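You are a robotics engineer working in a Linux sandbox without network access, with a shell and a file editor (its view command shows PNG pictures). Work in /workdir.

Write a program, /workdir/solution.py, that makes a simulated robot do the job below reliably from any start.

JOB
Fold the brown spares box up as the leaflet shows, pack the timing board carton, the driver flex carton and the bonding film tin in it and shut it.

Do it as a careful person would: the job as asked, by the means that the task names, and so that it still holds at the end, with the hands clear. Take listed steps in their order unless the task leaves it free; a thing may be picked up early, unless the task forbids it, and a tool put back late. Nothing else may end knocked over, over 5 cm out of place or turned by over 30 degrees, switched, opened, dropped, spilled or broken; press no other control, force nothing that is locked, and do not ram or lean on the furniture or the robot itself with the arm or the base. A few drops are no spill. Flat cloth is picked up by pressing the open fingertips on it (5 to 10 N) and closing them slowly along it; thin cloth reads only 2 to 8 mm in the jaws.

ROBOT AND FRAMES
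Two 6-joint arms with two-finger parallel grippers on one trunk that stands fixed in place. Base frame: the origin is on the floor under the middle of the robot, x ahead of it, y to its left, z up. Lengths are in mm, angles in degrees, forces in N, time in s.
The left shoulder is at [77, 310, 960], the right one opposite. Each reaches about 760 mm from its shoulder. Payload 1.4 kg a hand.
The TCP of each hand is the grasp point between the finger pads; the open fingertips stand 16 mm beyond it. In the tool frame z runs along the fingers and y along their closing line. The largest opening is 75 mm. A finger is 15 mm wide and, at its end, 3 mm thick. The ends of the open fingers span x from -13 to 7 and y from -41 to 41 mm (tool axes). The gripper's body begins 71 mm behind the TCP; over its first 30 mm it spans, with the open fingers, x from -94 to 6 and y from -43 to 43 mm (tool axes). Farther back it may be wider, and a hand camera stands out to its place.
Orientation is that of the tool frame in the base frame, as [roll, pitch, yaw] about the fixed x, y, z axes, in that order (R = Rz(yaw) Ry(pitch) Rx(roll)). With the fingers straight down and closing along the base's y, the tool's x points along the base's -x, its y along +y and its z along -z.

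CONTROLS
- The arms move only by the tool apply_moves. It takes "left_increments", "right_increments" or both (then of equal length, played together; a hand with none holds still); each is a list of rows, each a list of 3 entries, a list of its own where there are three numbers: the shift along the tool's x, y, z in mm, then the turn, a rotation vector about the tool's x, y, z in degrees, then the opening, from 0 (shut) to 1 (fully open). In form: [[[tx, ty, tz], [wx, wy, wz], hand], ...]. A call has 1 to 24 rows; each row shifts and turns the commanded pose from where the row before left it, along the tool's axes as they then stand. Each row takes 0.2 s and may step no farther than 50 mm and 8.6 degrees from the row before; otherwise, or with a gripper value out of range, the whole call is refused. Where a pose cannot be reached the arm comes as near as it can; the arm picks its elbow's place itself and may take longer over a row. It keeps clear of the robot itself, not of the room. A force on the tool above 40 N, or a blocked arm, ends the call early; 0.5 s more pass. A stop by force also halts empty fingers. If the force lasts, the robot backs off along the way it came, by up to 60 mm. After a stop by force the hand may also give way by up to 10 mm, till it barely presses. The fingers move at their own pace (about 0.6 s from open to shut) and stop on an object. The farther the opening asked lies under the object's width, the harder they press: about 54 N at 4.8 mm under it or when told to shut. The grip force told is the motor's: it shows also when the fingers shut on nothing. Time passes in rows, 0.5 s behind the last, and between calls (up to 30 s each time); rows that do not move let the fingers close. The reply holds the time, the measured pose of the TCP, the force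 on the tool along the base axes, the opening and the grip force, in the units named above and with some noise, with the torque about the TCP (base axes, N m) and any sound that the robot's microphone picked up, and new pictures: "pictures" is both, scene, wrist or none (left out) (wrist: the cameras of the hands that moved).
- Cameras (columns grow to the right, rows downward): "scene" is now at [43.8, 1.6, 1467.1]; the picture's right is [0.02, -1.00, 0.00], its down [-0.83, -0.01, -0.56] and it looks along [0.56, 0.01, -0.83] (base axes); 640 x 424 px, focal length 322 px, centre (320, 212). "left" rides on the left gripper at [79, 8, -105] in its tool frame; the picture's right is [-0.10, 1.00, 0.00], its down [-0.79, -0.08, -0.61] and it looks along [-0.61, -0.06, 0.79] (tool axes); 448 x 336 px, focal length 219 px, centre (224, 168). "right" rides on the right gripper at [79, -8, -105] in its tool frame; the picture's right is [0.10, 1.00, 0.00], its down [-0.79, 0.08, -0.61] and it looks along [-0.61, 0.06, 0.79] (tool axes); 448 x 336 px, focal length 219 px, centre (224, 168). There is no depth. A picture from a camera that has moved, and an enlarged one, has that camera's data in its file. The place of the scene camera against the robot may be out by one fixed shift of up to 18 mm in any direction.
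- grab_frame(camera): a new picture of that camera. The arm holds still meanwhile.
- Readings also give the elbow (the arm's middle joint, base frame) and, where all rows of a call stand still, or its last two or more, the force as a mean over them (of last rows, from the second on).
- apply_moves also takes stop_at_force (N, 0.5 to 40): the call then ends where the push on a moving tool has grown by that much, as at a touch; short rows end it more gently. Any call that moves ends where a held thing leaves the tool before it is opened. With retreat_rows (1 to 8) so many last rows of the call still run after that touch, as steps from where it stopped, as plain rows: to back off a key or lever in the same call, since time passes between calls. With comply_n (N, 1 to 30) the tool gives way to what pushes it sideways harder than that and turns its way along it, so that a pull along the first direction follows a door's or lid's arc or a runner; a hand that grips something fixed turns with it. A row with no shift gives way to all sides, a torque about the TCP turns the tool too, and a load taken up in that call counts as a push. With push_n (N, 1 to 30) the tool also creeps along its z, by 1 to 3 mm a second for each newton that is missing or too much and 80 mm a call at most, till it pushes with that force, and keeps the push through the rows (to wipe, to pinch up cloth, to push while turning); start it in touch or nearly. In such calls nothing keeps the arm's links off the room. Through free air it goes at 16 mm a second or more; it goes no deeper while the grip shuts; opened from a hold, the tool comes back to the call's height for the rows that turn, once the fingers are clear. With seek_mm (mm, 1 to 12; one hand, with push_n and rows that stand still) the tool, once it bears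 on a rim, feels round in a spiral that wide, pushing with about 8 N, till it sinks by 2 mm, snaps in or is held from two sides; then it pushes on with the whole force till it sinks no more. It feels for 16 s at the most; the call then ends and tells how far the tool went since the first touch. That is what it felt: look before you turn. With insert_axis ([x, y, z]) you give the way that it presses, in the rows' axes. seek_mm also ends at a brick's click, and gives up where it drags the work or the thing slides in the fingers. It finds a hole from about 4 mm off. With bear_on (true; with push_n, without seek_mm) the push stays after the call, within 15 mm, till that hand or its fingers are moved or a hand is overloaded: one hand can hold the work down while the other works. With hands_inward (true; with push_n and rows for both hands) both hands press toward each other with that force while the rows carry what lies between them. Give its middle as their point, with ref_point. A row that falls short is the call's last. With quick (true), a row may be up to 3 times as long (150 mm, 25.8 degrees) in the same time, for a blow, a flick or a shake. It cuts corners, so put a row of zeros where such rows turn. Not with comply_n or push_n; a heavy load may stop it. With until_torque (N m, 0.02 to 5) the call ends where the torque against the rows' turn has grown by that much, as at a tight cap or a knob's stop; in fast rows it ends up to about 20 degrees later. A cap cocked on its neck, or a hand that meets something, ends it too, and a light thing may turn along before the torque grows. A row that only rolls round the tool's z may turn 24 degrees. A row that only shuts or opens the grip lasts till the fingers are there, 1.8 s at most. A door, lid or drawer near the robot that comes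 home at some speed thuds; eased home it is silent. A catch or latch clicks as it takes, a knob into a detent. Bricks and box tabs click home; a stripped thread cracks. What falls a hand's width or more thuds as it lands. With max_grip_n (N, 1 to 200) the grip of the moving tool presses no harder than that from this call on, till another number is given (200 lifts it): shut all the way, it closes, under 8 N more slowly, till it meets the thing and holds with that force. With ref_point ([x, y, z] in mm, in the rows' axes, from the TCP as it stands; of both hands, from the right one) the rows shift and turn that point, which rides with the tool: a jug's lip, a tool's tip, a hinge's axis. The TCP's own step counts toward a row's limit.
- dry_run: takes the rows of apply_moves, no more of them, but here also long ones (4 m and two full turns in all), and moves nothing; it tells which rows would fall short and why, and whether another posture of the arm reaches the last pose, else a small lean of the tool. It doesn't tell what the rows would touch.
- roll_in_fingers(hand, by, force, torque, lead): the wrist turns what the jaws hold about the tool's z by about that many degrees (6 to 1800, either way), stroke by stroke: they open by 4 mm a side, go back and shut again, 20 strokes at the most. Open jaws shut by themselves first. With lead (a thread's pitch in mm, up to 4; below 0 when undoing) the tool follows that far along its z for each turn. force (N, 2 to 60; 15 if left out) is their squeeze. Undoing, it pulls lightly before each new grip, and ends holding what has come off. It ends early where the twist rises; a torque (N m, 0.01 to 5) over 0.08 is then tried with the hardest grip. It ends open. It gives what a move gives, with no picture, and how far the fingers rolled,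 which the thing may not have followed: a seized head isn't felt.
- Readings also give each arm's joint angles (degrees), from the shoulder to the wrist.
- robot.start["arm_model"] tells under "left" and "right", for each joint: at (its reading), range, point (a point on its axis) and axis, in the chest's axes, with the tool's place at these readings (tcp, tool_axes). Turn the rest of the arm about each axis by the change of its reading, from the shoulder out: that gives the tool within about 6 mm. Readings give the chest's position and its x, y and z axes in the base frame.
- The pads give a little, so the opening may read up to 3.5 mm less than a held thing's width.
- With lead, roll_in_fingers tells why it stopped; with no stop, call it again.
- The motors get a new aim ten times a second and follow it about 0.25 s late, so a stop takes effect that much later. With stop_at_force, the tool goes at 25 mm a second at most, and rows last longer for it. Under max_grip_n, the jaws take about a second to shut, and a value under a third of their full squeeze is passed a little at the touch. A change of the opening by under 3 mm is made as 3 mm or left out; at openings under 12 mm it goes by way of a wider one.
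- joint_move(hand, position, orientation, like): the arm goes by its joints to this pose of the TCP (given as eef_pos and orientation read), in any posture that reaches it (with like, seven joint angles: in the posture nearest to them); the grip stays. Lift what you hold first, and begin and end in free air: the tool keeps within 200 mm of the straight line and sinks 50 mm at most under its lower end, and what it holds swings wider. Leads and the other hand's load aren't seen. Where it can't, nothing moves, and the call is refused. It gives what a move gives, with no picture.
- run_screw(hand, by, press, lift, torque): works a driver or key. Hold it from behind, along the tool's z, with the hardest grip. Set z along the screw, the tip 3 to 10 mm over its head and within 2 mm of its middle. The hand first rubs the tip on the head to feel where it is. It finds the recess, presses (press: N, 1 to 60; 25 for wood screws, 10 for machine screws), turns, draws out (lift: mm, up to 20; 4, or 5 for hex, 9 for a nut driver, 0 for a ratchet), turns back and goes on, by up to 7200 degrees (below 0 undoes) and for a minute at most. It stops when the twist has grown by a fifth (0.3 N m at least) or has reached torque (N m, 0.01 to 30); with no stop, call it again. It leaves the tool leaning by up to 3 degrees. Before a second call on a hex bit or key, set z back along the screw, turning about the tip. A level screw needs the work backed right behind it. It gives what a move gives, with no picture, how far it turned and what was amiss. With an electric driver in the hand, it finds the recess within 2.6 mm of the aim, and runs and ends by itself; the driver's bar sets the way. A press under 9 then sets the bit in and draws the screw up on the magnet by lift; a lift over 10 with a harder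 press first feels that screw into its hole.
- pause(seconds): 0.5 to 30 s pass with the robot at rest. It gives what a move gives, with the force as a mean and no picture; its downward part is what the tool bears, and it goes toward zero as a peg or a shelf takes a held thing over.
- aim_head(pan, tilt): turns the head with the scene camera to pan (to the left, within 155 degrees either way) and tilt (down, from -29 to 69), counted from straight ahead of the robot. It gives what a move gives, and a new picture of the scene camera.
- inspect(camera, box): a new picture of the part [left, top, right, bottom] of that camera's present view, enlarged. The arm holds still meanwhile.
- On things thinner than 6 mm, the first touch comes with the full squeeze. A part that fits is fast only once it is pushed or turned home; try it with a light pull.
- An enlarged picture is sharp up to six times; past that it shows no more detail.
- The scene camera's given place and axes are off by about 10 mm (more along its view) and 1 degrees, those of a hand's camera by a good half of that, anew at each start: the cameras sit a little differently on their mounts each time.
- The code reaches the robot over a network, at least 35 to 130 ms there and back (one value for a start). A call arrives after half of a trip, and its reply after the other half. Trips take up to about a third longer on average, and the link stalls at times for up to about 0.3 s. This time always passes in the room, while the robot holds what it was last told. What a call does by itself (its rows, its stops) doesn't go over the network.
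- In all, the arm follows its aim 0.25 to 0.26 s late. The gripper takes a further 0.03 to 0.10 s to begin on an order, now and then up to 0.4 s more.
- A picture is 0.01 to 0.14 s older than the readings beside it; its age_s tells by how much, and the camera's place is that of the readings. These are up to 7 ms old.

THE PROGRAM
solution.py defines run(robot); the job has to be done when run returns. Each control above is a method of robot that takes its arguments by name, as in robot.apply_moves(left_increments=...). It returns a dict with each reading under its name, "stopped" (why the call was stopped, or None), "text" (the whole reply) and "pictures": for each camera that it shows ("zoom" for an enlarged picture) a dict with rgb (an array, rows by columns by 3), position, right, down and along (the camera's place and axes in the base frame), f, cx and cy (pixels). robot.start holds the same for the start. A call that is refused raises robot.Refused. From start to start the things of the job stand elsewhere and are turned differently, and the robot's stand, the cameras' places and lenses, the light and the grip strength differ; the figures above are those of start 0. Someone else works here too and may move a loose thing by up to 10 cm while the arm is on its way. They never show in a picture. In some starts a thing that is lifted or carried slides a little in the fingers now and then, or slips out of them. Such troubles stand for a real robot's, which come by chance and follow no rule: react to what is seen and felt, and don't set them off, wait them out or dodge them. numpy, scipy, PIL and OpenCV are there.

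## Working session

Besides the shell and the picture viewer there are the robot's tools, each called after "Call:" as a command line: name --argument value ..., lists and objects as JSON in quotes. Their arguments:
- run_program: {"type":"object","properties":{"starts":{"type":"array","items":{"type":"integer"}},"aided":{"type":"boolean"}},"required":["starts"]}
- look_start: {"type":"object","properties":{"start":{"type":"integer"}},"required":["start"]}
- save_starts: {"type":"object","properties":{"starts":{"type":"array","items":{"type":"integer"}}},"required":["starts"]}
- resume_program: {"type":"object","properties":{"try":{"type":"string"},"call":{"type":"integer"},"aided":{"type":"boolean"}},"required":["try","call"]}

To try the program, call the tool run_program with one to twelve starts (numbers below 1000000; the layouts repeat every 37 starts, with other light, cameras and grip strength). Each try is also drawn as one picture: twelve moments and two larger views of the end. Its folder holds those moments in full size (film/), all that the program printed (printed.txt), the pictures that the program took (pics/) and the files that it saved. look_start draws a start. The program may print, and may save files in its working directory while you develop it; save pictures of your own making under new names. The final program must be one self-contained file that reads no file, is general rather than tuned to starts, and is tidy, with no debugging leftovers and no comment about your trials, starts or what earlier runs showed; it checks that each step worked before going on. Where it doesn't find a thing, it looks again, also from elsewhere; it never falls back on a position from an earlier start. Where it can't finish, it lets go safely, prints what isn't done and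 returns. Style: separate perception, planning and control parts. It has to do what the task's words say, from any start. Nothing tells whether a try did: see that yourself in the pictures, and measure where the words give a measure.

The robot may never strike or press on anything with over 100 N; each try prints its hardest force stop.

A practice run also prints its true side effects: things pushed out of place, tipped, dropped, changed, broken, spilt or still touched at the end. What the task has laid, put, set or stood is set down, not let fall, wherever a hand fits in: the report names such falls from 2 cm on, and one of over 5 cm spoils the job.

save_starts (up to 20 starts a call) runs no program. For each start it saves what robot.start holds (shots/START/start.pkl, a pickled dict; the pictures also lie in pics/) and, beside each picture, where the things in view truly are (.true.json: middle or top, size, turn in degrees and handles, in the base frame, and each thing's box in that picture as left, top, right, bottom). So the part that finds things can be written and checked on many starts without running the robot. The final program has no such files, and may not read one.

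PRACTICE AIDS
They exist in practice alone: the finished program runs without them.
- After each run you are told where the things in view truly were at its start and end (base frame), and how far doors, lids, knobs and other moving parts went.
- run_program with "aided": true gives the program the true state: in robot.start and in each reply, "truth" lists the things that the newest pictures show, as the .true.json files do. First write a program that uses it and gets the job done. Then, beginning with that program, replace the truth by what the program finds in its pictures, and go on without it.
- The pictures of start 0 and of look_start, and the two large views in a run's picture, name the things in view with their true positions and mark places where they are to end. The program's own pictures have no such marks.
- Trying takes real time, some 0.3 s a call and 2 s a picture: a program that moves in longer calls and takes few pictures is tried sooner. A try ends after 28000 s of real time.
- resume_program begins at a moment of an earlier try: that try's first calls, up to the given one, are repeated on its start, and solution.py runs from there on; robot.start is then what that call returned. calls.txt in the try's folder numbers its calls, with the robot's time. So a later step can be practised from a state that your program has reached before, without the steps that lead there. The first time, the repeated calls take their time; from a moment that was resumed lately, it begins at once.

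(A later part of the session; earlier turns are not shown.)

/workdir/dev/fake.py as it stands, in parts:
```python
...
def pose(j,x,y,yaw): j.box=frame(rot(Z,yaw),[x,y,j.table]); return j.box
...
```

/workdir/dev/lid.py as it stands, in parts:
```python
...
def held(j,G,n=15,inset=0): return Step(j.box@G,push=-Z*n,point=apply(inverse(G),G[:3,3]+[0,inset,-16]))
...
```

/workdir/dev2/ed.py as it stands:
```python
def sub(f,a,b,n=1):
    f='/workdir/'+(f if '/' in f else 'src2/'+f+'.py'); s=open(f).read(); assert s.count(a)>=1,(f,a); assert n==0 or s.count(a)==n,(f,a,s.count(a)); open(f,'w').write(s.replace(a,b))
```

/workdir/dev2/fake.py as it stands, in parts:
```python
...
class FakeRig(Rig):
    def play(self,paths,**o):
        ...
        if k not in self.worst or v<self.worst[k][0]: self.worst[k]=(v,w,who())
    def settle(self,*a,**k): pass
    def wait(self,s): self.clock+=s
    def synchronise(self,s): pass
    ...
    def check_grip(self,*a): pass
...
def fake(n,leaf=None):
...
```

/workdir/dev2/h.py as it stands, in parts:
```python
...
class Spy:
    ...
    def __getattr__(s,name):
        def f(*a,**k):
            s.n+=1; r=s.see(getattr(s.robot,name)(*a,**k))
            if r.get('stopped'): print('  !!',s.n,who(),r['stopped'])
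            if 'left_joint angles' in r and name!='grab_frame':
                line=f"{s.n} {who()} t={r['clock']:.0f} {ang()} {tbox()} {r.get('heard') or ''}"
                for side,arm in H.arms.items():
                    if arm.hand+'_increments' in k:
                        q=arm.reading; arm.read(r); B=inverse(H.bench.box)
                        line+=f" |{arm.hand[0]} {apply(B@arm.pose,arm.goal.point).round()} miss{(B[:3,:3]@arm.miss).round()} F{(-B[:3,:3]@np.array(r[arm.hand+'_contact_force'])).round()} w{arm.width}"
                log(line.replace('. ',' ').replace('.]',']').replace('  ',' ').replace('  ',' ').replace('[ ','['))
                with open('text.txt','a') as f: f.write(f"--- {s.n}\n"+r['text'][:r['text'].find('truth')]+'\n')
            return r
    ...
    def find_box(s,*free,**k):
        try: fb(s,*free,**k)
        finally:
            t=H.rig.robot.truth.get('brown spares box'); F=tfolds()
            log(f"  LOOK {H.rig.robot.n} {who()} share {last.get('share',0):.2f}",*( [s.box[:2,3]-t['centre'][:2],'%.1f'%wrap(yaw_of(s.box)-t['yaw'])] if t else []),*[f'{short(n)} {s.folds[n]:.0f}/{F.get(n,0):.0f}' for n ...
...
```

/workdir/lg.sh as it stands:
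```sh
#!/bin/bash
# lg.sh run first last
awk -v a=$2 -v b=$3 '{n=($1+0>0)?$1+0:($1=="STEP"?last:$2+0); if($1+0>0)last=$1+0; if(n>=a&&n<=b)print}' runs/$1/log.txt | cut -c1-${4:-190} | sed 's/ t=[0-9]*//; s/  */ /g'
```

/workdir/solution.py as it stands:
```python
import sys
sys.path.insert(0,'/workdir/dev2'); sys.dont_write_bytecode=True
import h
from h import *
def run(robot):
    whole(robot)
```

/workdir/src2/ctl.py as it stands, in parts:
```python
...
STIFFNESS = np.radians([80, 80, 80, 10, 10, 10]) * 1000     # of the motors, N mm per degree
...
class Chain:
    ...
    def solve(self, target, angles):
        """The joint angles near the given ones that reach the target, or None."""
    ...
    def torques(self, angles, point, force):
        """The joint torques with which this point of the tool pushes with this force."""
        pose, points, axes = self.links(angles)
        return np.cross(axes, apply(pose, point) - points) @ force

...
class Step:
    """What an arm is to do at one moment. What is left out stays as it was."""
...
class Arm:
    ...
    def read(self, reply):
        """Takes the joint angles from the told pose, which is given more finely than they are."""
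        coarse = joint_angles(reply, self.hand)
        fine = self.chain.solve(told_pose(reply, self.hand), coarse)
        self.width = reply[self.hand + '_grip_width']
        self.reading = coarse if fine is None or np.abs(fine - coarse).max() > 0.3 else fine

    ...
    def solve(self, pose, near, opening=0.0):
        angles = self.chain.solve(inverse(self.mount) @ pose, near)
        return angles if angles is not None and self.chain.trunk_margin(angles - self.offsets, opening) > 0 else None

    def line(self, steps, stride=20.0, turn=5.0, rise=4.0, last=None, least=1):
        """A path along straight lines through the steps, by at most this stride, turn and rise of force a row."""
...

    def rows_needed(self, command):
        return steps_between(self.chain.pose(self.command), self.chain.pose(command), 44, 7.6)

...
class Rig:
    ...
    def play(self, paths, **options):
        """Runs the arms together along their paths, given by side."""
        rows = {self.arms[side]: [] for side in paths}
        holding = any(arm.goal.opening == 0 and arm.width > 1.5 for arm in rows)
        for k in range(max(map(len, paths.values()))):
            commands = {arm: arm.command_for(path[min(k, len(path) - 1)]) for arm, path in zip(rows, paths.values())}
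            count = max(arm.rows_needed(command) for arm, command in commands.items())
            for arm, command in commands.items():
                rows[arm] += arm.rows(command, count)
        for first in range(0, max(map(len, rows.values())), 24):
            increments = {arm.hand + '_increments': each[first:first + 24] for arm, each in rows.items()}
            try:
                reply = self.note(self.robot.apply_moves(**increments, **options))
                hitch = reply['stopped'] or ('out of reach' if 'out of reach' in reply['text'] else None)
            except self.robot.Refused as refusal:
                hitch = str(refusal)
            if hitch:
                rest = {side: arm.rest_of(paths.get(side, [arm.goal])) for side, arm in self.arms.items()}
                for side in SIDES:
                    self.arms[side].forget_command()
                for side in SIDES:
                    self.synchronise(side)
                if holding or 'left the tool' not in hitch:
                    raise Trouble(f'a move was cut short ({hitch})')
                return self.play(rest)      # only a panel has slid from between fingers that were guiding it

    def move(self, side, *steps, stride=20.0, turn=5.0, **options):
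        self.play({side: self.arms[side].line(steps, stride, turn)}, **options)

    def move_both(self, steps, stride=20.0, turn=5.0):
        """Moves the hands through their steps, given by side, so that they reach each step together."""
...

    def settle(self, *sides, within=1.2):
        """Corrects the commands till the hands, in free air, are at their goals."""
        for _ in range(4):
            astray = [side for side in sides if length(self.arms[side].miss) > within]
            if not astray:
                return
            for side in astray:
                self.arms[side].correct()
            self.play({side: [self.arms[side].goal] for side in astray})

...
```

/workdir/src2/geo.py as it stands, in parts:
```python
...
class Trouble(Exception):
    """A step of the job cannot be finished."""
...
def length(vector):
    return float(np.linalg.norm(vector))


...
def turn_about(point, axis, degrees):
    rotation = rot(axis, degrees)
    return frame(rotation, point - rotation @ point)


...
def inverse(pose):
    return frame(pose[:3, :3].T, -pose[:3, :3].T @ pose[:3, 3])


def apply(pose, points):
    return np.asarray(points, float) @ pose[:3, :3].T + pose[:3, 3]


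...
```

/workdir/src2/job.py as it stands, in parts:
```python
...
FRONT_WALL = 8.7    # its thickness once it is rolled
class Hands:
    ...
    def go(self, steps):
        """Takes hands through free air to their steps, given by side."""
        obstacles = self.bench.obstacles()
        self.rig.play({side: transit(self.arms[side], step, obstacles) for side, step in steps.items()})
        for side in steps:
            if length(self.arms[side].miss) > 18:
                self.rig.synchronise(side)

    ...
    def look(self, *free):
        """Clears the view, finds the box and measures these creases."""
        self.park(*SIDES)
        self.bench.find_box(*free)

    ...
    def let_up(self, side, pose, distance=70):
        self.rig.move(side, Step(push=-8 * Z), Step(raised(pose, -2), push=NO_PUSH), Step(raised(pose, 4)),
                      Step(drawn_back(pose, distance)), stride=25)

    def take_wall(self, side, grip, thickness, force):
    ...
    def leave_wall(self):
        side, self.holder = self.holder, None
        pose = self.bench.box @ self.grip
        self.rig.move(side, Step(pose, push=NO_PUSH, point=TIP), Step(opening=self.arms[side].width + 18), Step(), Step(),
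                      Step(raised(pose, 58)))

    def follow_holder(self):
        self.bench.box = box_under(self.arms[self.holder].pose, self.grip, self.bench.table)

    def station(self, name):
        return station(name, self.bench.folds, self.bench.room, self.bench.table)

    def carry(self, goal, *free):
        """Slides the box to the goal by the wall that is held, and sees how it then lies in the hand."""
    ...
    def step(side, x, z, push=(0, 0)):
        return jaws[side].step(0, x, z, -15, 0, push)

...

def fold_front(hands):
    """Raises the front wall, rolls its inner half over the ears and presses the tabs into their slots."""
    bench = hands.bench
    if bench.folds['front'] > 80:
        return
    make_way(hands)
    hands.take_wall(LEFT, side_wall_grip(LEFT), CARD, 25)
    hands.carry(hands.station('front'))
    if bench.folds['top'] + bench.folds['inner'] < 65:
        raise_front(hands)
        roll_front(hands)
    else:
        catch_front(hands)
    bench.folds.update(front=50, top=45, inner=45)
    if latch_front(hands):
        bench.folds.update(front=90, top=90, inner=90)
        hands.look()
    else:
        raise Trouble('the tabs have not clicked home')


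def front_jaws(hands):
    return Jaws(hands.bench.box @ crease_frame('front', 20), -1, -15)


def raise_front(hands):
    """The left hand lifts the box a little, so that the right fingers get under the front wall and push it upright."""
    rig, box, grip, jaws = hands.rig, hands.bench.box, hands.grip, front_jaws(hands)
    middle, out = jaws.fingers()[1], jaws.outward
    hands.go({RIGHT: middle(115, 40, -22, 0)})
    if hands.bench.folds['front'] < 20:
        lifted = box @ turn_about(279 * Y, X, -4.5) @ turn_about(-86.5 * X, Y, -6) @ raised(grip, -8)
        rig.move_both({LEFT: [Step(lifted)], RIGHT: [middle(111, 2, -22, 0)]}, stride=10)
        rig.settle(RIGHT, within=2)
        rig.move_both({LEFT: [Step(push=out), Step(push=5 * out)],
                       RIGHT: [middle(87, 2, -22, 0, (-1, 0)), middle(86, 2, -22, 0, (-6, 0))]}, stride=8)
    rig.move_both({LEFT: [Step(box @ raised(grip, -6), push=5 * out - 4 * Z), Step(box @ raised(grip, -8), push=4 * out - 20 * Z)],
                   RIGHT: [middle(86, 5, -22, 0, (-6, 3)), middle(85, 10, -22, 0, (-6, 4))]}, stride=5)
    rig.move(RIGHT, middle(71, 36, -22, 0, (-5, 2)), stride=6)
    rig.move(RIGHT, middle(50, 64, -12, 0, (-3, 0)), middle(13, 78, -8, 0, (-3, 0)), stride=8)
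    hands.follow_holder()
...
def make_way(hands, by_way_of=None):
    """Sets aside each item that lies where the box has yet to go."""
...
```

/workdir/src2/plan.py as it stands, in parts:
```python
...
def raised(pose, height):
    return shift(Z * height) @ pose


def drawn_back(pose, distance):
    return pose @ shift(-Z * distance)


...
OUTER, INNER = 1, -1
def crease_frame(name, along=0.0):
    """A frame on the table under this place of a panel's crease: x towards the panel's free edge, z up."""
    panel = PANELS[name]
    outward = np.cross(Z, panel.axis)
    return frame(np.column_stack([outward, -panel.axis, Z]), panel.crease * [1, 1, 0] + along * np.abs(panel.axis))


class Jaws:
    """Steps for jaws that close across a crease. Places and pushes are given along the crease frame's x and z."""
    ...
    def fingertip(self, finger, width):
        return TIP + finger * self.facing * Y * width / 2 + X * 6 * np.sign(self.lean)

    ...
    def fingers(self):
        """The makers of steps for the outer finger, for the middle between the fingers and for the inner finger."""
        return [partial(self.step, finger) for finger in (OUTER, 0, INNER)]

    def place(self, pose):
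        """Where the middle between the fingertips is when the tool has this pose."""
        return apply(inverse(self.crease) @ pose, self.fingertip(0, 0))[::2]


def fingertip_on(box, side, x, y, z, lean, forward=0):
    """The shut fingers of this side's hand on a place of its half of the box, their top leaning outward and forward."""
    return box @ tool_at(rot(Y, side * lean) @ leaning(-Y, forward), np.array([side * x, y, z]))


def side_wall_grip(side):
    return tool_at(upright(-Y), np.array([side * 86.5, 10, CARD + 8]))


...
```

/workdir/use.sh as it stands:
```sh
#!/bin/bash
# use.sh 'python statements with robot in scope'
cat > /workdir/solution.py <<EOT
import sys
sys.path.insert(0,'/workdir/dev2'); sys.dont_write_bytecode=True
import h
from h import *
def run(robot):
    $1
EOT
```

```bash
cd /workdir; ./lg.sh 071_start2 297 306; grep -h -o ".\{0,200\}out of reach.\{0,260\}" runs/071_start2/text.txt | head -2; ./lg.sh 071_start15 262 280 | grep "latch\|squeeze"
```

```text
297 squeeze_front:368 inner=63 (417,-38,-30) |r [20 -57 23] miss[0 7 8] F[0 1 -7] w17.1
298 squeeze_front:369 (417,-38,-30) |r [20 -57 23] miss[0 7 8] F[-1 0 -6] w17.1
299 squeeze_front:372 inner=57 (417,-39,-30) |r [19 -55 24] miss[-1 9 9] F[0 1 -1] w20.7
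300 squeeze_front:372 (417,-39,-30) 
301 squeeze_front:372 (417,-39,-30) 
302 back_off:96 top=92 inner=48 (417,-39,-30) |r [19 -55 24] miss[-2 1 0] F[0 -1 -2] w34.5
303 back_off:97 Rs=88 front=51 top=56 inner=33 (418,-40,-30) |r [35 -59 81] miss[-1 -1 -1] F[0 -0 1] w34.5
304 leave_wall:65 Ls=88 (418,-39,-30) |l [-87 9 67] miss[0 1 -1] F[-2 0 1] w20.4
305 attempt:686 (418,-39,-30) |l [-379 332 204] miss[-1 -1 0] F[0 1 0] w20.4 |r [73 -423 204] miss[-0 -1 -0] F[-2 -1 -1] w34.5
right hand out of reach, approached as far as the arm can: row 1 (row 1: the arm can't take that pose from this posture; short by 0.0 mm and 4.0 degrees)
262 latch_front:352 (415,-42,-31) |l [-69 -64 54] miss[-4 1 -2] F[2 -1 -0] w0.0
263 latch_front:353 (415,-42,-31) |l [-65 -64 56] miss[0 0 -0] F[1 -1 -1] w0.0
264 latch_front:354 (415,-42,-31) |l [-61 -61 47] miss[1 4 -0] F[6 0 -26] w0.0
265 latch_front:355 front=88 top=83 inner=82 (415,-42,-31) |r [25 -68 16] miss[5 -3 1] F[-1 -1 -1] w29.6
266 latch_front:356 Ls=90 front=87 top=67 (413,-51,-33) |l [-65 -65 64] miss[1 -0 4] F[-1 0 0] w0.0
267 squeeze_front:366 front=89 inner=99 (419,-40,-32,tilt 1) |r [24 -57 19] miss[4 6 -1] F[1 2 0] w16.4
268 squeeze_front:367 top=70 inner=102 (418,-40,-32) |r [24 -60 15] miss[4 4 0] F[-0 -1 -2] w13.7
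269 squeeze_front:368 inner=111 (419,-39,-32) |r [24 -61 15] miss[4 3 0] F[2 0 -4] w8.6
270 squeeze_front:369 (419,-39,-32) |r [24 -61 15] miss[4 3 0] F[1 -0 -4] w8.6
271 squeeze_front:373 (419,-39,-32) |r [25 -60 14] miss[5 4 -1] F[-0 -1 -8] w8.6
272 latch_front:351 (419,-39,-32) |l [-71 -63 75] miss[1 -3 3] F[-0 1 -0] w0.0
273 latch_front:352 (419,-39,-32) |l [-67 -61 56] miss[-2 -2 0] F[2 -0 0] w0.0
274 latch_front:353 (419,-39,-32) |l [-65 -59 56] miss[0 1 -0] F[1 -0 0] w0.0
275 latch_front:354 (419,-39,-32,tilt 1) |l [-60 -55 47] miss[2 4 0] F[7 1 -26] w0.0
276 latch_front:355 top=89 inner=90 (419,-39,-32) click, click |r [21 -59 17] miss[1 1 2] F[1 1 -1] w29.6
277 latch_front:356 (419,-40,-32) |l [-63 -59 61] miss[3 0 2] F[-2 -0 0] w0.0
278 latch_front:359 (419,-40,-32) |l [-90 -59 113] miss[-2 1 -1] F[-1 -0 1] w0.0 |r [20 -60 68] miss[0 0 -2] F[0 0 -0] w29.6
```

```bash
cd /workdir/dev2; python3 - <<'E'
from ed import sub
import re
sub('ctl','''    def rows_needed(self, command):''','''    def push_lacking(self, axes):
        """The further push, along these axes, that would bring the pushing point to its goal."""
        levers = np.array([self.chain.torques(self.goal.angles, self.goal.point, axis) for axis in axes])
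        compliance = np.radians(levers / STIFFNESS) @ levers.T
        return -np.linalg.solve(compliance, axes @ self.miss) @ axes

    def rows_needed(self, command):''')
sub('ctl','''    def settle(self, *sides, within=1.2):''','''    def steer(self, side, *steps, axes=np.eye(3), stride=6.0, most=7.0):
        """Follows the steps against an uncertain resistance, mending the push along these axes after each short move."""
        arm, extra = self.arms[side], np.zeros(3)
        for row in arm.line(steps, stride):
            row.push = row.push + extra
            self.play({side: [row]})
            extra = extra + 0.7 * arm.push_lacking(np.array(axes))
            extra *= most / max(length(extra), most)

    def settle(self, *sides, within=1.2):''')
sub('ctl','''        holding = any(arm.goal.opening == 0 and arm.width > 1.5 for arm in rows)
''','''        held = {arm: arm.width for arm in rows if arm.goal.opening == 0 and arm.width > 1.5}
''')
sub('ctl','''                if holding or 'left the tool' not in hitch:
                    raise Trouble(f'a move was cut short ({hitch})')
''','''                if any(arm.width < width / 2 for arm, width in held.items()):
                    raise Trouble('a thing has slipped out of the fingers')
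                if 'left the tool' not in hitch:
                    raise Trouble(f'a move was cut short ({hitch})')
''')
s=open('/workdir/src2/job.py').read()
a=s.index('def fold_front(hands):'); b=s.index('# =====',a)
new='''def fold_front(hands):
    """Raises the front wall, rolls its inner half over the ears and presses the tabs into their slots."""
    bench = hands.bench
    if bench.folds['front'] > 80:
        return
    make_way(hands)
    hands.take_wall(LEFT, side_wall_grip(LEFT), CARD, 25)
    hands.carry(hands.station('front'))
    curled = bench.folds['top'] + bench.folds['inner'] > 55
    if curled:
        catch_front(hands)
    else:
        raise_front(hands)
    bench.folds.update(front=52, top=40, inner=20)
    roll_front(hands, 60 if curled else 76)
    latch_front(hands)
    bench.folds.update(front=90, top=90, inner=90)
    hands.look('front')
    if bench.folds['front'] <= 80:
        bench.folds.update(top=45, inner=45)
        raise Trouble('the front wall has sprung open')


def front_jaws(hands):
    return Jaws(hands.bench.box @ crease_frame('front', 20), -1, -15)


def side_wall_pressed(hands):
    """The left hand pressing the box on the table against the right hand's push."""
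    return Step(hands.bench.box @ raised(hands.grip, -8), push=4 * front_jaws(hands).outward - 20 * Z)


def raise_front(hands):
    """The left hand lifts the box a little, so that the right fingers get under the front wall and push it up."""
    rig, bench, box, grip, jaws = hands.rig, hands.bench, hands.bench.box, hands.grip, front_jaws(hands)
    middle, out = jaws.fingers()[1], jaws.outward
    hands.go({RIGHT: middle(115, 40, -22, 0)})
    if bench.folds['front'] < 20:
        lifted = box @ turn_about(279 * Y, X, -5.5) @ turn_about(-86.5 * X, Y, -6) @ raised(grip, -8)
        rig.move_both({LEFT: [Step(lifted)], RIGHT: [middle(111, 9, -22, 0)]}, stride=10)
        rig.settle(RIGHT, within=3)
        rig.move_both({LEFT: [Step(push=out), Step(push=5 * out)],
                       RIGHT: [middle(87, 8, -22, 0, (-1, 0)), middle(86, 8, -22, 0, (-6, 0))]}, stride=8)
    rig.move_both({LEFT: [Step(box @ raised(grip, -6), push=5 * out - 4 * Z), side_wall_pressed(hands)],
                   RIGHT: [middle(86, 9, -22, 0, (-6, 3)), middle(85, 12, -22, 0, (-6, 4))]}, stride=5)
    rig.move(RIGHT, middle(71, 36, -22, 0, (-5, 2)), middle(50, 64, -22, 0, (-3, 0)), middle(22, 76, -30, 0, (-3, 0)), stride=7)
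    hands.follow_holder()
    bench.folds.update(front=66, top=8, inner=8)
    bench.find_box('front', turn=15)
    if bench.folds['front'] < 45:
        raise Trouble('the front wall has not come up')


def catch_front(hands):
    """Brings the right hand before a front wall that has been rolled once and has sprung open."""
    hands.go({RIGHT: front_jaws(hands).step(INNER, 45, 60, -42, 44)})
    hands.rig.move(LEFT, side_wall_pressed(hands))


def roll_front(hands, height):
    """One finger leads the wall's upper half over and down, while the other comes to stand behind the wall."""
    rig, arm, jaws = hands.rig, hands.arms[RIGHT], front_jaws(hands)
    outer, _, inner = jaws.fingers()
    x = jaws.place(arm.pose, INNER, arm.width)[0]
    rig.move(RIGHT, inner(x, height, -42, 44, (-2, 0)), turn=4, stride=8, max_grip_n=15)
    rig.steer(RIGHT, inner(-2, height, -42, 44, (-4, 0)), inner(-16, (height + 64) / 2, -42, 44, (-6, -3)),
              inner(-27, 61, -42, 44, (-5, -5)))
    rig.steer(RIGHT, outer(1.4, 33, -35, 41, (-6, -5)), outer(1.4, 35, -15, 36, (-5, -5)), outer(1.4, 32, 0, 32, (-5, -4)),
              outer(1.4, 26, 0, 26, (-4, -3)), outer(1.4, 22, 0, 19, (-4, -1)), outer(1.4, 20, 0, 14, (-3, 0)),
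              axes=[Z], most=4)
    rig.move(RIGHT, Step(opening=0), max_grip_n=25)
    rig.move(RIGHT, jaws.step(0, jaws.place(arm.pose)[0], 19, 0, 0, (0, -4)))
    rig.check_grip(RIGHT, FRONT_WALL, 'the rolled wall')


def latch_front(hands):
    """The left fingers press on the rolled wall, while the right ones work its tabs to and fro till they click home."""
    rig, jaws = hands.rig, front_jaws(hands)
    hands.leave_wall()
    x, z = jaws.place(hands.arms[RIGHT].pose)
    top = fingertip_on(hands.bench.box, LEFT, 62, -70 - x, CARD + 46, 22)
    rig.move(LEFT, Step(drawn_back(top, 25), 0), stride=15)
    rig.move(LEFT, Step(drawn_back(top, 8)))
    rig.settle(LEFT, within=2)
    rig.move(LEFT, Step(raised(top, -2)), Step(push=13 * (top[:3, 2] - Z)), Step(), stride=3)
    clicks = rig.clicks
    for opening, force in ((14, 12), (0, 7), (14, 12), (0, 25), (17, 12), (0, 7), (14, 12)):
        rig.move(RIGHT, jaws.step(0, x, z, 0, 0, opening=opening), max_grip_n=force)
        rig.move(RIGHT, Step())
        if rig.clicks > clicks:
            break
    rig.move(RIGHT, Step(opening=30))
    hands.let_up(LEFT, top, 12)
    rig.move_both({LEFT: [Step(drawn_back(top, 70))], RIGHT: [jaws.step(0, x, 70, 0, 30)]})


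'''
open('/workdir/src2/job.py','w').write(s[:a]+new+s[b:])
sub('plan','''    def place(self, pose):
        """Where the middle between the fingertips is when the tool has this pose."""
        return apply(inverse(self.crease) @ pose, self.fingertip(0, 0))[::2]''','''    def place(self, pose, finger=0, width=0):
        """Where a fingertip, or else the middle between them, is when the tool has this pose."""
        return apply(inverse(self.crease) @ pose, self.fingertip(finger, width))[::2]''')
sub('dev2/h.py',"                for side,arm in H.arms.items():\n","                if 'raise_front' in line and 'inner wall' in s.truth: line+=' iz=%d'%(s.truth['inner wall']['centre'][2]-741)\n                for side,arm in H.arms.items():\n")
sub('dev2/fake.py',"    def settle(self,*a,**k): pass","    def settle(self,*a,**k): pass\n    def steer(self,side,*steps,**k): self.move(side,*steps,stride=6)")
E
python3 fake2.py 15:070_start15:1 0:070_start0:2 > ../tmp/a.txt 2>&1 &  python3 fake2.py 7:070_start7:3 2:071_start2:8 > ../tmp/b.txt 2>&1; wait; cat ../tmp/a.txt ../tmp/b.txt
```

```text
== 15:070_start15:1
   draw the blank int [354.   7.] -92 leaf=12:r@drag:157
   fold the right ear [354.   7.] -92
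   fold the left ears [354.   7.] -92
   fold the back wall [417. -23.] -55 joint=2:l3@fold_flap:446 leaf=1:r@raise_back:402
== 0:070_start0:2
   fold the right ear [366.  -3.] -88 joint=2:r5@fold_ear:263
   fold the left ears [366.  -3.] -88
== 7:070_start7:3
   fold the right ear [363.  -4.] -88
   fold the left ears [363.  -4.] -88 trunk=5:l@fold_ear:259
   fold the back wall [421. -27.] -55 trunk=4:l@fold_wing:426
== 2:071_start2:8
   fold the right ear [358.  11.] -91
   fold the left ears [358.  11.] -91
```

```bash
cd /workdir; ./use.sh 'H=begin(robot,"071_start2/s9"); job.TRIES=1; steps([10])'
```

```text
(no output)
```

Call:
resume_program --try "071_start2" --call 266 --aided true

```text
start 2: the program ran to its end; ended at 595 s after 86 calls; force stops 0; side effects: none; picture: runs/072_start2/film.png
truly, at the start (base frame, mm): brown spares box middle [317.0, 114.0, 741.0], turned -81.0 degrees; timing board carton middle [360.0, 317.0, 749.0], turned -86.0 degrees; brown spares box inside top [319.0, 115.0, 743.0], turned -81.0 degrees; driver flex carton middle [253.0, -154.0, 749.0], turned -65.0 degrees; bonding film tin middle [406.0, -155.0, 749.0], turned -72.0 degrees; brown spares box left side middle [299.0, 222.0, 741.0], turned to 0.0 degrees (shut 90.0, open 0.0); brown spares box left back ear middle [389.0, 237.0, 741.0], turned to 0.0 degrees (shut 90.0, open 0.0); brown spares box left front ear middle [206.0, 206.0, 741.0], turned to -0.0 degrees (shut 90.0, open 0.0); brown spares box right front ear middle [242.0, -9.0, 741.0], turned to -0.0 degrees (shut 90.0, open 0.0); brown spares box back wall middle [407.0, 129.0, 741.0], turned to -0.0 degrees (shut 90.0, open 0.0); brown spares box right side middle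 [335.0, 7.0, 741.0], turned to 0.0 degrees (shut 90.0, open 0.0); brown spares box left lid wing middle [479.0, 242.0, 741.0], turned to 0.0 degrees (shut 90.0, open 0.0); brown spares box front wall middle [226.0, 99.0, 741.0], turned to -0.0 degrees (shut 90.0, open 0.0); brown spares box wall top middle [201.0, 95.0, 741.0], turned to -0.0 degrees (shut 90.0, open 0.0); brown spares box lid middle [493.0, 144.0, 741.0], turned to 0.0 degrees (shut 90.0, open 0.0); brown spares box inner wall middle [176.0, 91.0, 741.0], turned to 0.0 degrees (shut 90.0, open 0.0)
truly, at the end (base frame, mm): brown spares box middle [415.0, -38.0, 742.0], turned -30.0 degrees; timing board carton middle [359.0, 358.0, 749.0], turned -86.0 degrees; brown spares box inside top [416.0, -37.0, 743.0], turned -30.0 degrees; driver flex carton middle [299.0, -322.0, 749.0], turned -65.0 degrees; bonding film tin middle [396.0, -300.0, 749.0], turned -72.0 degrees; brown spares box left lid wing middle [420.0, 168.0, 742.0], turned to 1.2 degrees (shut 90.0, open 0.0); brown spares box wall top middle [382.0, -96.0, 787.0], turned to 87.9 degrees (shut 90.0, open 0.0); brown spares box right front ear middle [433.0, -125.0, 764.0], turned to 89.6 degrees (shut 90.0, open 0.0); brown spares box front wall middle [380.0, -99.0, 764.0], turned to 89.3 degrees (shut 90.0, open 0.0); brown spares box inner wall middle [384.0, -92.0, 765.0], turned to 91.2 degrees (shut 90.0, open 0.0); brown spares box left front ear middle [332.0, -66.0, 764.0], turned to 89.6 degrees (shut 90.0, open 0.0); brown spares box lid flap middle [545.0, 187.0, 742.0], turned to 0.2 degrees (shut 90.0, open 0.0)
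truly, parts that move: brown spares box left side turns from 90 (shut) to 0 (open) degrees: 0 at the start, 0 to 146.7 on the way, 89.1 at the end; brown spares box left back ear turns from 90 (shut) to 0 (open) degrees: 0 at the start, -24.9 to 146.7 on the way, 87.3 at the end; brown spares box left front ear turns from 90 (shut) to 0 (open) degrees: -0 at the start, -24.4 to 155.4 on the way, 89.6 at the end; brown spares box right front ear turns from 90 (shut) to 0 (open) degrees: -0 at the start, -23.2 to 157.3 on the way, 89.6 at the end; brown spares box back wall turns from 90 (shut) to 0 (open) degrees: -0 at the start, -1.2 to 1.2 on the way, -0.2 at the end; brown spares box right side turns from 90 (shut) to 0 (open) degrees: 0 at the start, -0.1 to 146.4 on the way, 89.1 at the end; brown spares box left lid wing turns from 90 (shut) to 0 (open) degrees: 0 at the start, 0 to 1.5 on the way, 1.2 at the end; brown spares box front wall turns from 90 (shut) to 0 (open) degrees: -0 at the start, -0 to 90.7 on the way, 89.3 at the end
  !! 315 roll_front:340 stopped in row 1 (right hand): the held thing left the tool; the commanded pose is now the measured one
  !! 319 roll_front:340 stopped in row 1 (right hand): the held thing left the tool; the commanded pose is now the measured one
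10 roll the front wall call 352 t=594 (415,-38,-30) Ls=89 Lbe=87 Lfe=90 Rfe=90 Rs=89 front=89 top=88 inner=91 Rbe=87
```

```bash
cd /workdir; r=$(ls runs | tail -1); ./lg.sh $r 276 400
```

```text
276 carry:79 (417,-49,-33,tilt 2) |l [1 -6 12] miss[1 -1 -1] F[-1 -2 1] w2.4
277 carry:79 (417,-49,-33,tilt 2) |l [1 -6 12] miss[1 -1 -1] F[0 -0 -0] w2.4
278 carry:79 (417,-49,-33,tilt 2) |l [-0 -5 12] miss[-0 0 -0] F[-0 -1 2] w2.4
 LOOK 280 carry:81 share 0.85 [-3.5 1.4] 0.2
281 raise_front:309 (417,-49,-33,tilt 2) iz=3 |r [16 -186 39] miss[-4 -2 -1] F[0 -0 -2] w0.0
282 raise_front:312 Ls=81 (416,-46,-34,tilt 5) iz=29 |l [-90 10 29] miss[-3 1 0] F[-2 0 1] w2.4 |r [17 -183 8] miss[-3 -3 -1] F[-0 1 -1] w0.0
283 raise_front:313 (416,-46,-34,tilt 5) iz=29 |r [15 -182 7] miss[-5 -2 -2] F[1 0 0] w0.0
284 raise_front:313 (416,-46,-34,tilt 5) iz=29 |r [21 -179 9] miss[1 1 -0] F[-1 -0 2] w0.0
285 raise_front:314 Ls=84 (419,-34,-29,tilt 5) iz=30 |l [-95 15 27] miss[-7 5 -1] F[0 -5 1] w2.7 |r [31 -145 10] miss[11 10 2] F[-3 6 -0] w0.0
286 raise_front:316 Ls=91 front=19 top=12 inner=10 (416,-34,-29) iz=33 |l [-96 12 7] miss[-9 4 4] F[2 -5 -25] w2.7 |r [27 -132 28] miss[7 22 16] F[-1 4 -0] w0.0
287 raise_front:318 Lfe=89 front=62 top=8 inner=7 (416,-34,-29) iz=68 |r [22 -86 78] miss[2 5 2] F[-1 1 0] w0.0
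 LOOK 289 raise_front:321 share 0.98 [-4.2 3.2] -0.3 front 61/62
290 roll_front:337 front=66 top=6 inner=5 (416,-34,-29) |r [21 -99 78] miss[1 3 2] F[-1 2 -1] w44.1
291 roll_front:338 front=70 (416,-34,-29) |r [20 -95 77] miss[0 1 1] F[0 2 -2] w44.1
292 roll_front:338 Rfe=88 front=75 (416,-35,-29) |r [20 -88 78] miss[0 2 2] F[1 3 -2] w44.1
293 roll_front:338 front=79 (416,-35,-29) |r [20 -82 78] miss[-0 3 2] F[1 3 -2] w44.1
294 roll_front:338 front=84 (416,-35,-29) |r [21 -76 77] miss[1 2 1] F[2 3 -2] w44.1
295 roll_front:338 front=87 (416,-35,-29) |r [21 -72 77] miss[1 1 1] F[-0 2 -1] w44.1
296 roll_front:338 Rfe=90 front=90 (416,-35,-29) |r [20 -67 76] miss[0 0 -0] F[-1 3 -2] w44.1
297 roll_front:338 top=9 (416,-35,-29) |r [18 -65 70] miss[-2 -3 -4] F[2 3 -2] w43.8
298 roll_front:338 top=14 inner=10 (416,-35,-29) |r [18 -62 69] miss[-2 -5 -3] F[2 6 -4] w43.8
299 roll_front:338 top=29 inner=12 (416,-35,-29) |r [18 -55 65] miss[-2 -2 -5] F[2 6 -3] w43.8
300 roll_front:338 Rfe=91 top=36 (416,-35,-29) |r [18 -52 63] miss[-2 -3 -4] F[1 5 -3] w43.8
301 roll_front:338 top=47 (416,-35,-29) |r [18 -49 60] miss[-2 -4 -4] F[2 7 -4] w43.8
302 roll_front:338 top=60 (416,-35,-29) |r [19 -44 57] miss[-1 -2 -4] F[2 6 -4] w43.8
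303 roll_front:340 Rfe=93 top=64 inner=10 (416,-35,-29) |r [20 -53 44] miss[0 2 -2] F[1 5 -2] w44.1
304 roll_front:340 top=67 inner=14 (416,-35,-29) |r [21 -70 29] miss[1 0 -4] F[0 7 -5] w41.1
305 roll_front:340 (416,-35,-29) |r [20 -70 31] miss[-0 1 -2] F[1 9 -4] w41.1
306 roll_front:340 top=69 inner=19 (416,-35,-29) |r [20 -70 32] miss[0 1 -2] F[1 8 -5] w39.0
307 roll_front:340 inner=22 (416,-35,-29) |r [20 -71 33] miss[0 -0 -1] F[2 8 -3] w38.4
308 roll_front:340 (416,-35,-29) |r [20 -70 35] miss[0 0 1] F[2 8 -4] w38.1
309 roll_front:340 top=71 inner=27 (416,-35,-29) |r [20 -70 35] miss[-0 0 0] F[1 7 -5] w36.3
310 roll_front:340 inner=31 (416,-35,-29) |r [20 -71 36] miss[0 -0 1] F[1 8 -4] w35.4
311 roll_front:340 inner=35 (416,-35,-29) |r [20 -70 36] miss[-0 1 2] F[1 8 -4] w35.4
312 roll_front:340 inner=42 (416,-35,-29) |r [20 -70 35] miss[0 0 3] F[3 9 -5] w33.0
313 roll_front:340 inner=46 (416,-35,-29) |r [20 -70 36] miss[-0 0 4] F[-0 8 -7] w32.7
314 roll_front:340 inner=49 (416,-35,-29) |r [21 -69 36] miss[1 1 7] F[-1 4 -10] w30.3
315 roll_front:340 inner=61 (414,-36,-30,tilt 1) |r [18 -75 38] miss[-2 -5 12] F[-0 -0 1] w25.2
316 roll_front:340 (414,-36,-30,tilt 1) 
317 roll_front:340 (414,-36,-30,tilt 1) 
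318 roll_front:340 (414,-36,-30) |l [-86 2 7] miss[-9 2 4] F[5 -7 -24] w2.7 |r [19 -73 34] miss[-1 -3 8] F[-1 6 -11] w25.2
319 roll_front:340 inner=79 (412,-37,-30,tilt 1) |r [15 -77 36] miss[-5 -7 14] F[-0 1 0] w18.6
320 roll_front:340 (412,-37,-30,tilt 1) 
321 roll_front:340 Rfe=92 (412,-37,-30,tilt 1) 
322 roll_front:340 (413,-37,-30) |l [-86 2 6] miss[-9 2 4] F[3 -4 -25] w2.7 |r [18 -74 33] miss[-2 -4 11] F[1 8 -13] w18.3
323 roll_front:340 inner=92 (413,-37,-30) |r [18 -74 31] miss[-2 -3 11] F[-1 2 -9] w14.7
324 roll_front:343 Rfe=90 top=69 inner=111 (413,-37,-30) |r [18 -76 31] miss[-2 -6 11] F[-2 2 -10] w9.0
325 roll_front:344 (413,-37,-30) |r [20 -70 32] miss[-0 -1 13] F[-3 -2 -8] w8.4
326 leave_wall:65 (413,-37,-30) |l [-87 7 68] miss[1 -1 -1] F[-0 -0 1] w20.4
327 latch_front:354 (413,-37,-30) |l [-72 -69 71] miss[-1 2 -1] F[-3 0 1] w0.0
328 latch_front:355 (413,-37,-30) |l [-68 -70 52] miss[-3 0 -4] F[2 0 -0] w0.0
329 latch_front:356 (413,-37,-30) |l [-61 -70 58] miss[4 0 2] F[-0 -1 0] w0.0
330 latch_front:356 (413,-37,-30) |l [-66 -70 55] miss[-1 0 -1] F[-0 -0 -0] w0.0
331 latch_front:357 (413,-37,-30) |l [-67 -71 44] miss[-5 -0 -3] F[7 1 -26] w0.0
332 latch_front:360 top=71 inner=105 (413,-37,-30) |r [21 -71 31] miss[1 -1 -0] F[0 -1 1] w13.5
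333 latch_front:361 (413,-37,-30) |r [21 -71 31] miss[1 -1 -0] F[0 0 -0] w13.5
334 latch_front:360 (414,-38,-30) |r [21 -70 31] miss[1 -0 -0] F[2 1 -0] w10.5
335 latch_front:361 (414,-38,-30) |r [21 -70 31] miss[1 -0 -0] F[2 0 -0] w10.2
336 latch_front:360 (414,-38,-30) |r [22 -68 34] miss[2 1 2] F[0 -1 1] w14.4
337 latch_front:361 Ls=90 (414,-38,-30) |r [22 -68 34] miss[2 1 2] F[1 0 -0] w14.4
338 latch_front:360 inner=110 (414,-38,-30) |r [22 -70 34] miss[2 -0 2] F[0 -1 -1] w8.7
339 latch_front:361 (414,-38,-30) |r [22 -70 34] miss[2 -0 2] F[-0 -1 0] w8.7
340 latch_front:360 inner=108 (414,-38,-30) |r [22 -70 34] miss[2 -0 3] F[-1 0 1] w16.5
341 latch_front:361 (414,-38,-30) |r [22 -70 34] miss[2 -0 3] F[-1 -0 0] w16.5
342 latch_front:360 inner=110 (414,-38,-30) |r [23 -70 34] miss[3 -1 3] F[1 -1 -0] w9.0
343 latch_front:361 (414,-38,-30) |r [23 -70 34] miss[3 -1 3] F[-1 -1 -0] w9.0
344 latch_front:360 Rs=89 top=86 inner=93 (414,-38,-30) click, click |r [23 -70 34] miss[3 -0 3] F[1 1 1] w13.8
345 latch_front:361 (414,-38,-30) |r [23 -70 34] miss[3 -0 2] F[-1 -1 0] w13.8
346 latch_front:364 (414,-38,-30) |r [23 -70 34] miss[3 -0 2] F[-1 -1 -0] w30.0
347 latch_front:365 (415,-38,-30) |l [-67 -70 60] miss[-1 0 -0] F[-2 0 1] w0.0
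348 latch_front:366 (415,-38,-30) |l [-90 -68 112] miss[-1 2 -1] F[-0 -1 1] w0.0 |r [22 -70 69] miss[2 -0 -1] F[-1 -1 -0] w30.0
349 fold_front:290 (415,-38,-30) |l [-343 329 201] miss[20 -7 -3] F[-0 0 0] w0.0 |r [69 -430 205] miss[1 1 1] F[-2 -1 -0] w30.0
350 fold_front:290 (415,-38,-30) |l [-362 335 205] miss[1 -1 1] F[-0 0 0] w0.0 |r [69 -430 205] miss[1 1 1] F[-1 -1 -0] w30.0
 LOOK 352 fold_front:290 share 0.89 [-3.8 2.2] -0.1 front 89/89
STEP 10 roll the front wall call 352 (415,-38,-30) Ls=89 Lbe=87 Lfe=90 Rfe=90 Rs=89 front=89 top=88 inner=91 Rbe=87
```

```bash
cd /workdir; ls; wc -l src2/*.py; cat use.sh; cat lg.sh; cat solution.py
```

```text
dev
dev2
lg.sh
mont.py
old
pics
runs
shots
solution.py
src
src2
start0
tmp
use.sh
   101 src2/bench.py
   152 src2/blank.py
   408 src2/ctl.py
   117 src2/geo.py
   694 src2/job.py
   443 src2/plan.py
   249 src2/see.py
  2164 total
#!/bin/bash
# use.sh 'python statements with robot in scope'
cat > /workdir/solution.py <<EOT
import sys
sys.path.insert(0,'/workdir/dev2'); sys.dont_write_bytecode=True
import h
from h import *
def run(robot):
    $1
EOT
#!/bin/bash
# lg.sh run first last
awk -v a=$2 -v b=$3 '{n=($1+0>0)?$1+0:($1=="STEP"?last:$2+0); if($1+0>0)last=$1+0; if(n>=a&&n<=b)print}' runs/$1/log.txt | cut -c1-${4:-190} | sed 's/ t=[0-9]*//; s/  */ /g'
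import sys
sys.path.insert(0,'/workdir/dev2'); sys.dont_write_bytecode=True
import h
from h import *
def run(robot):
    H=begin(robot,"071_start2/s9"); job.TRIES=1; steps([10])
```

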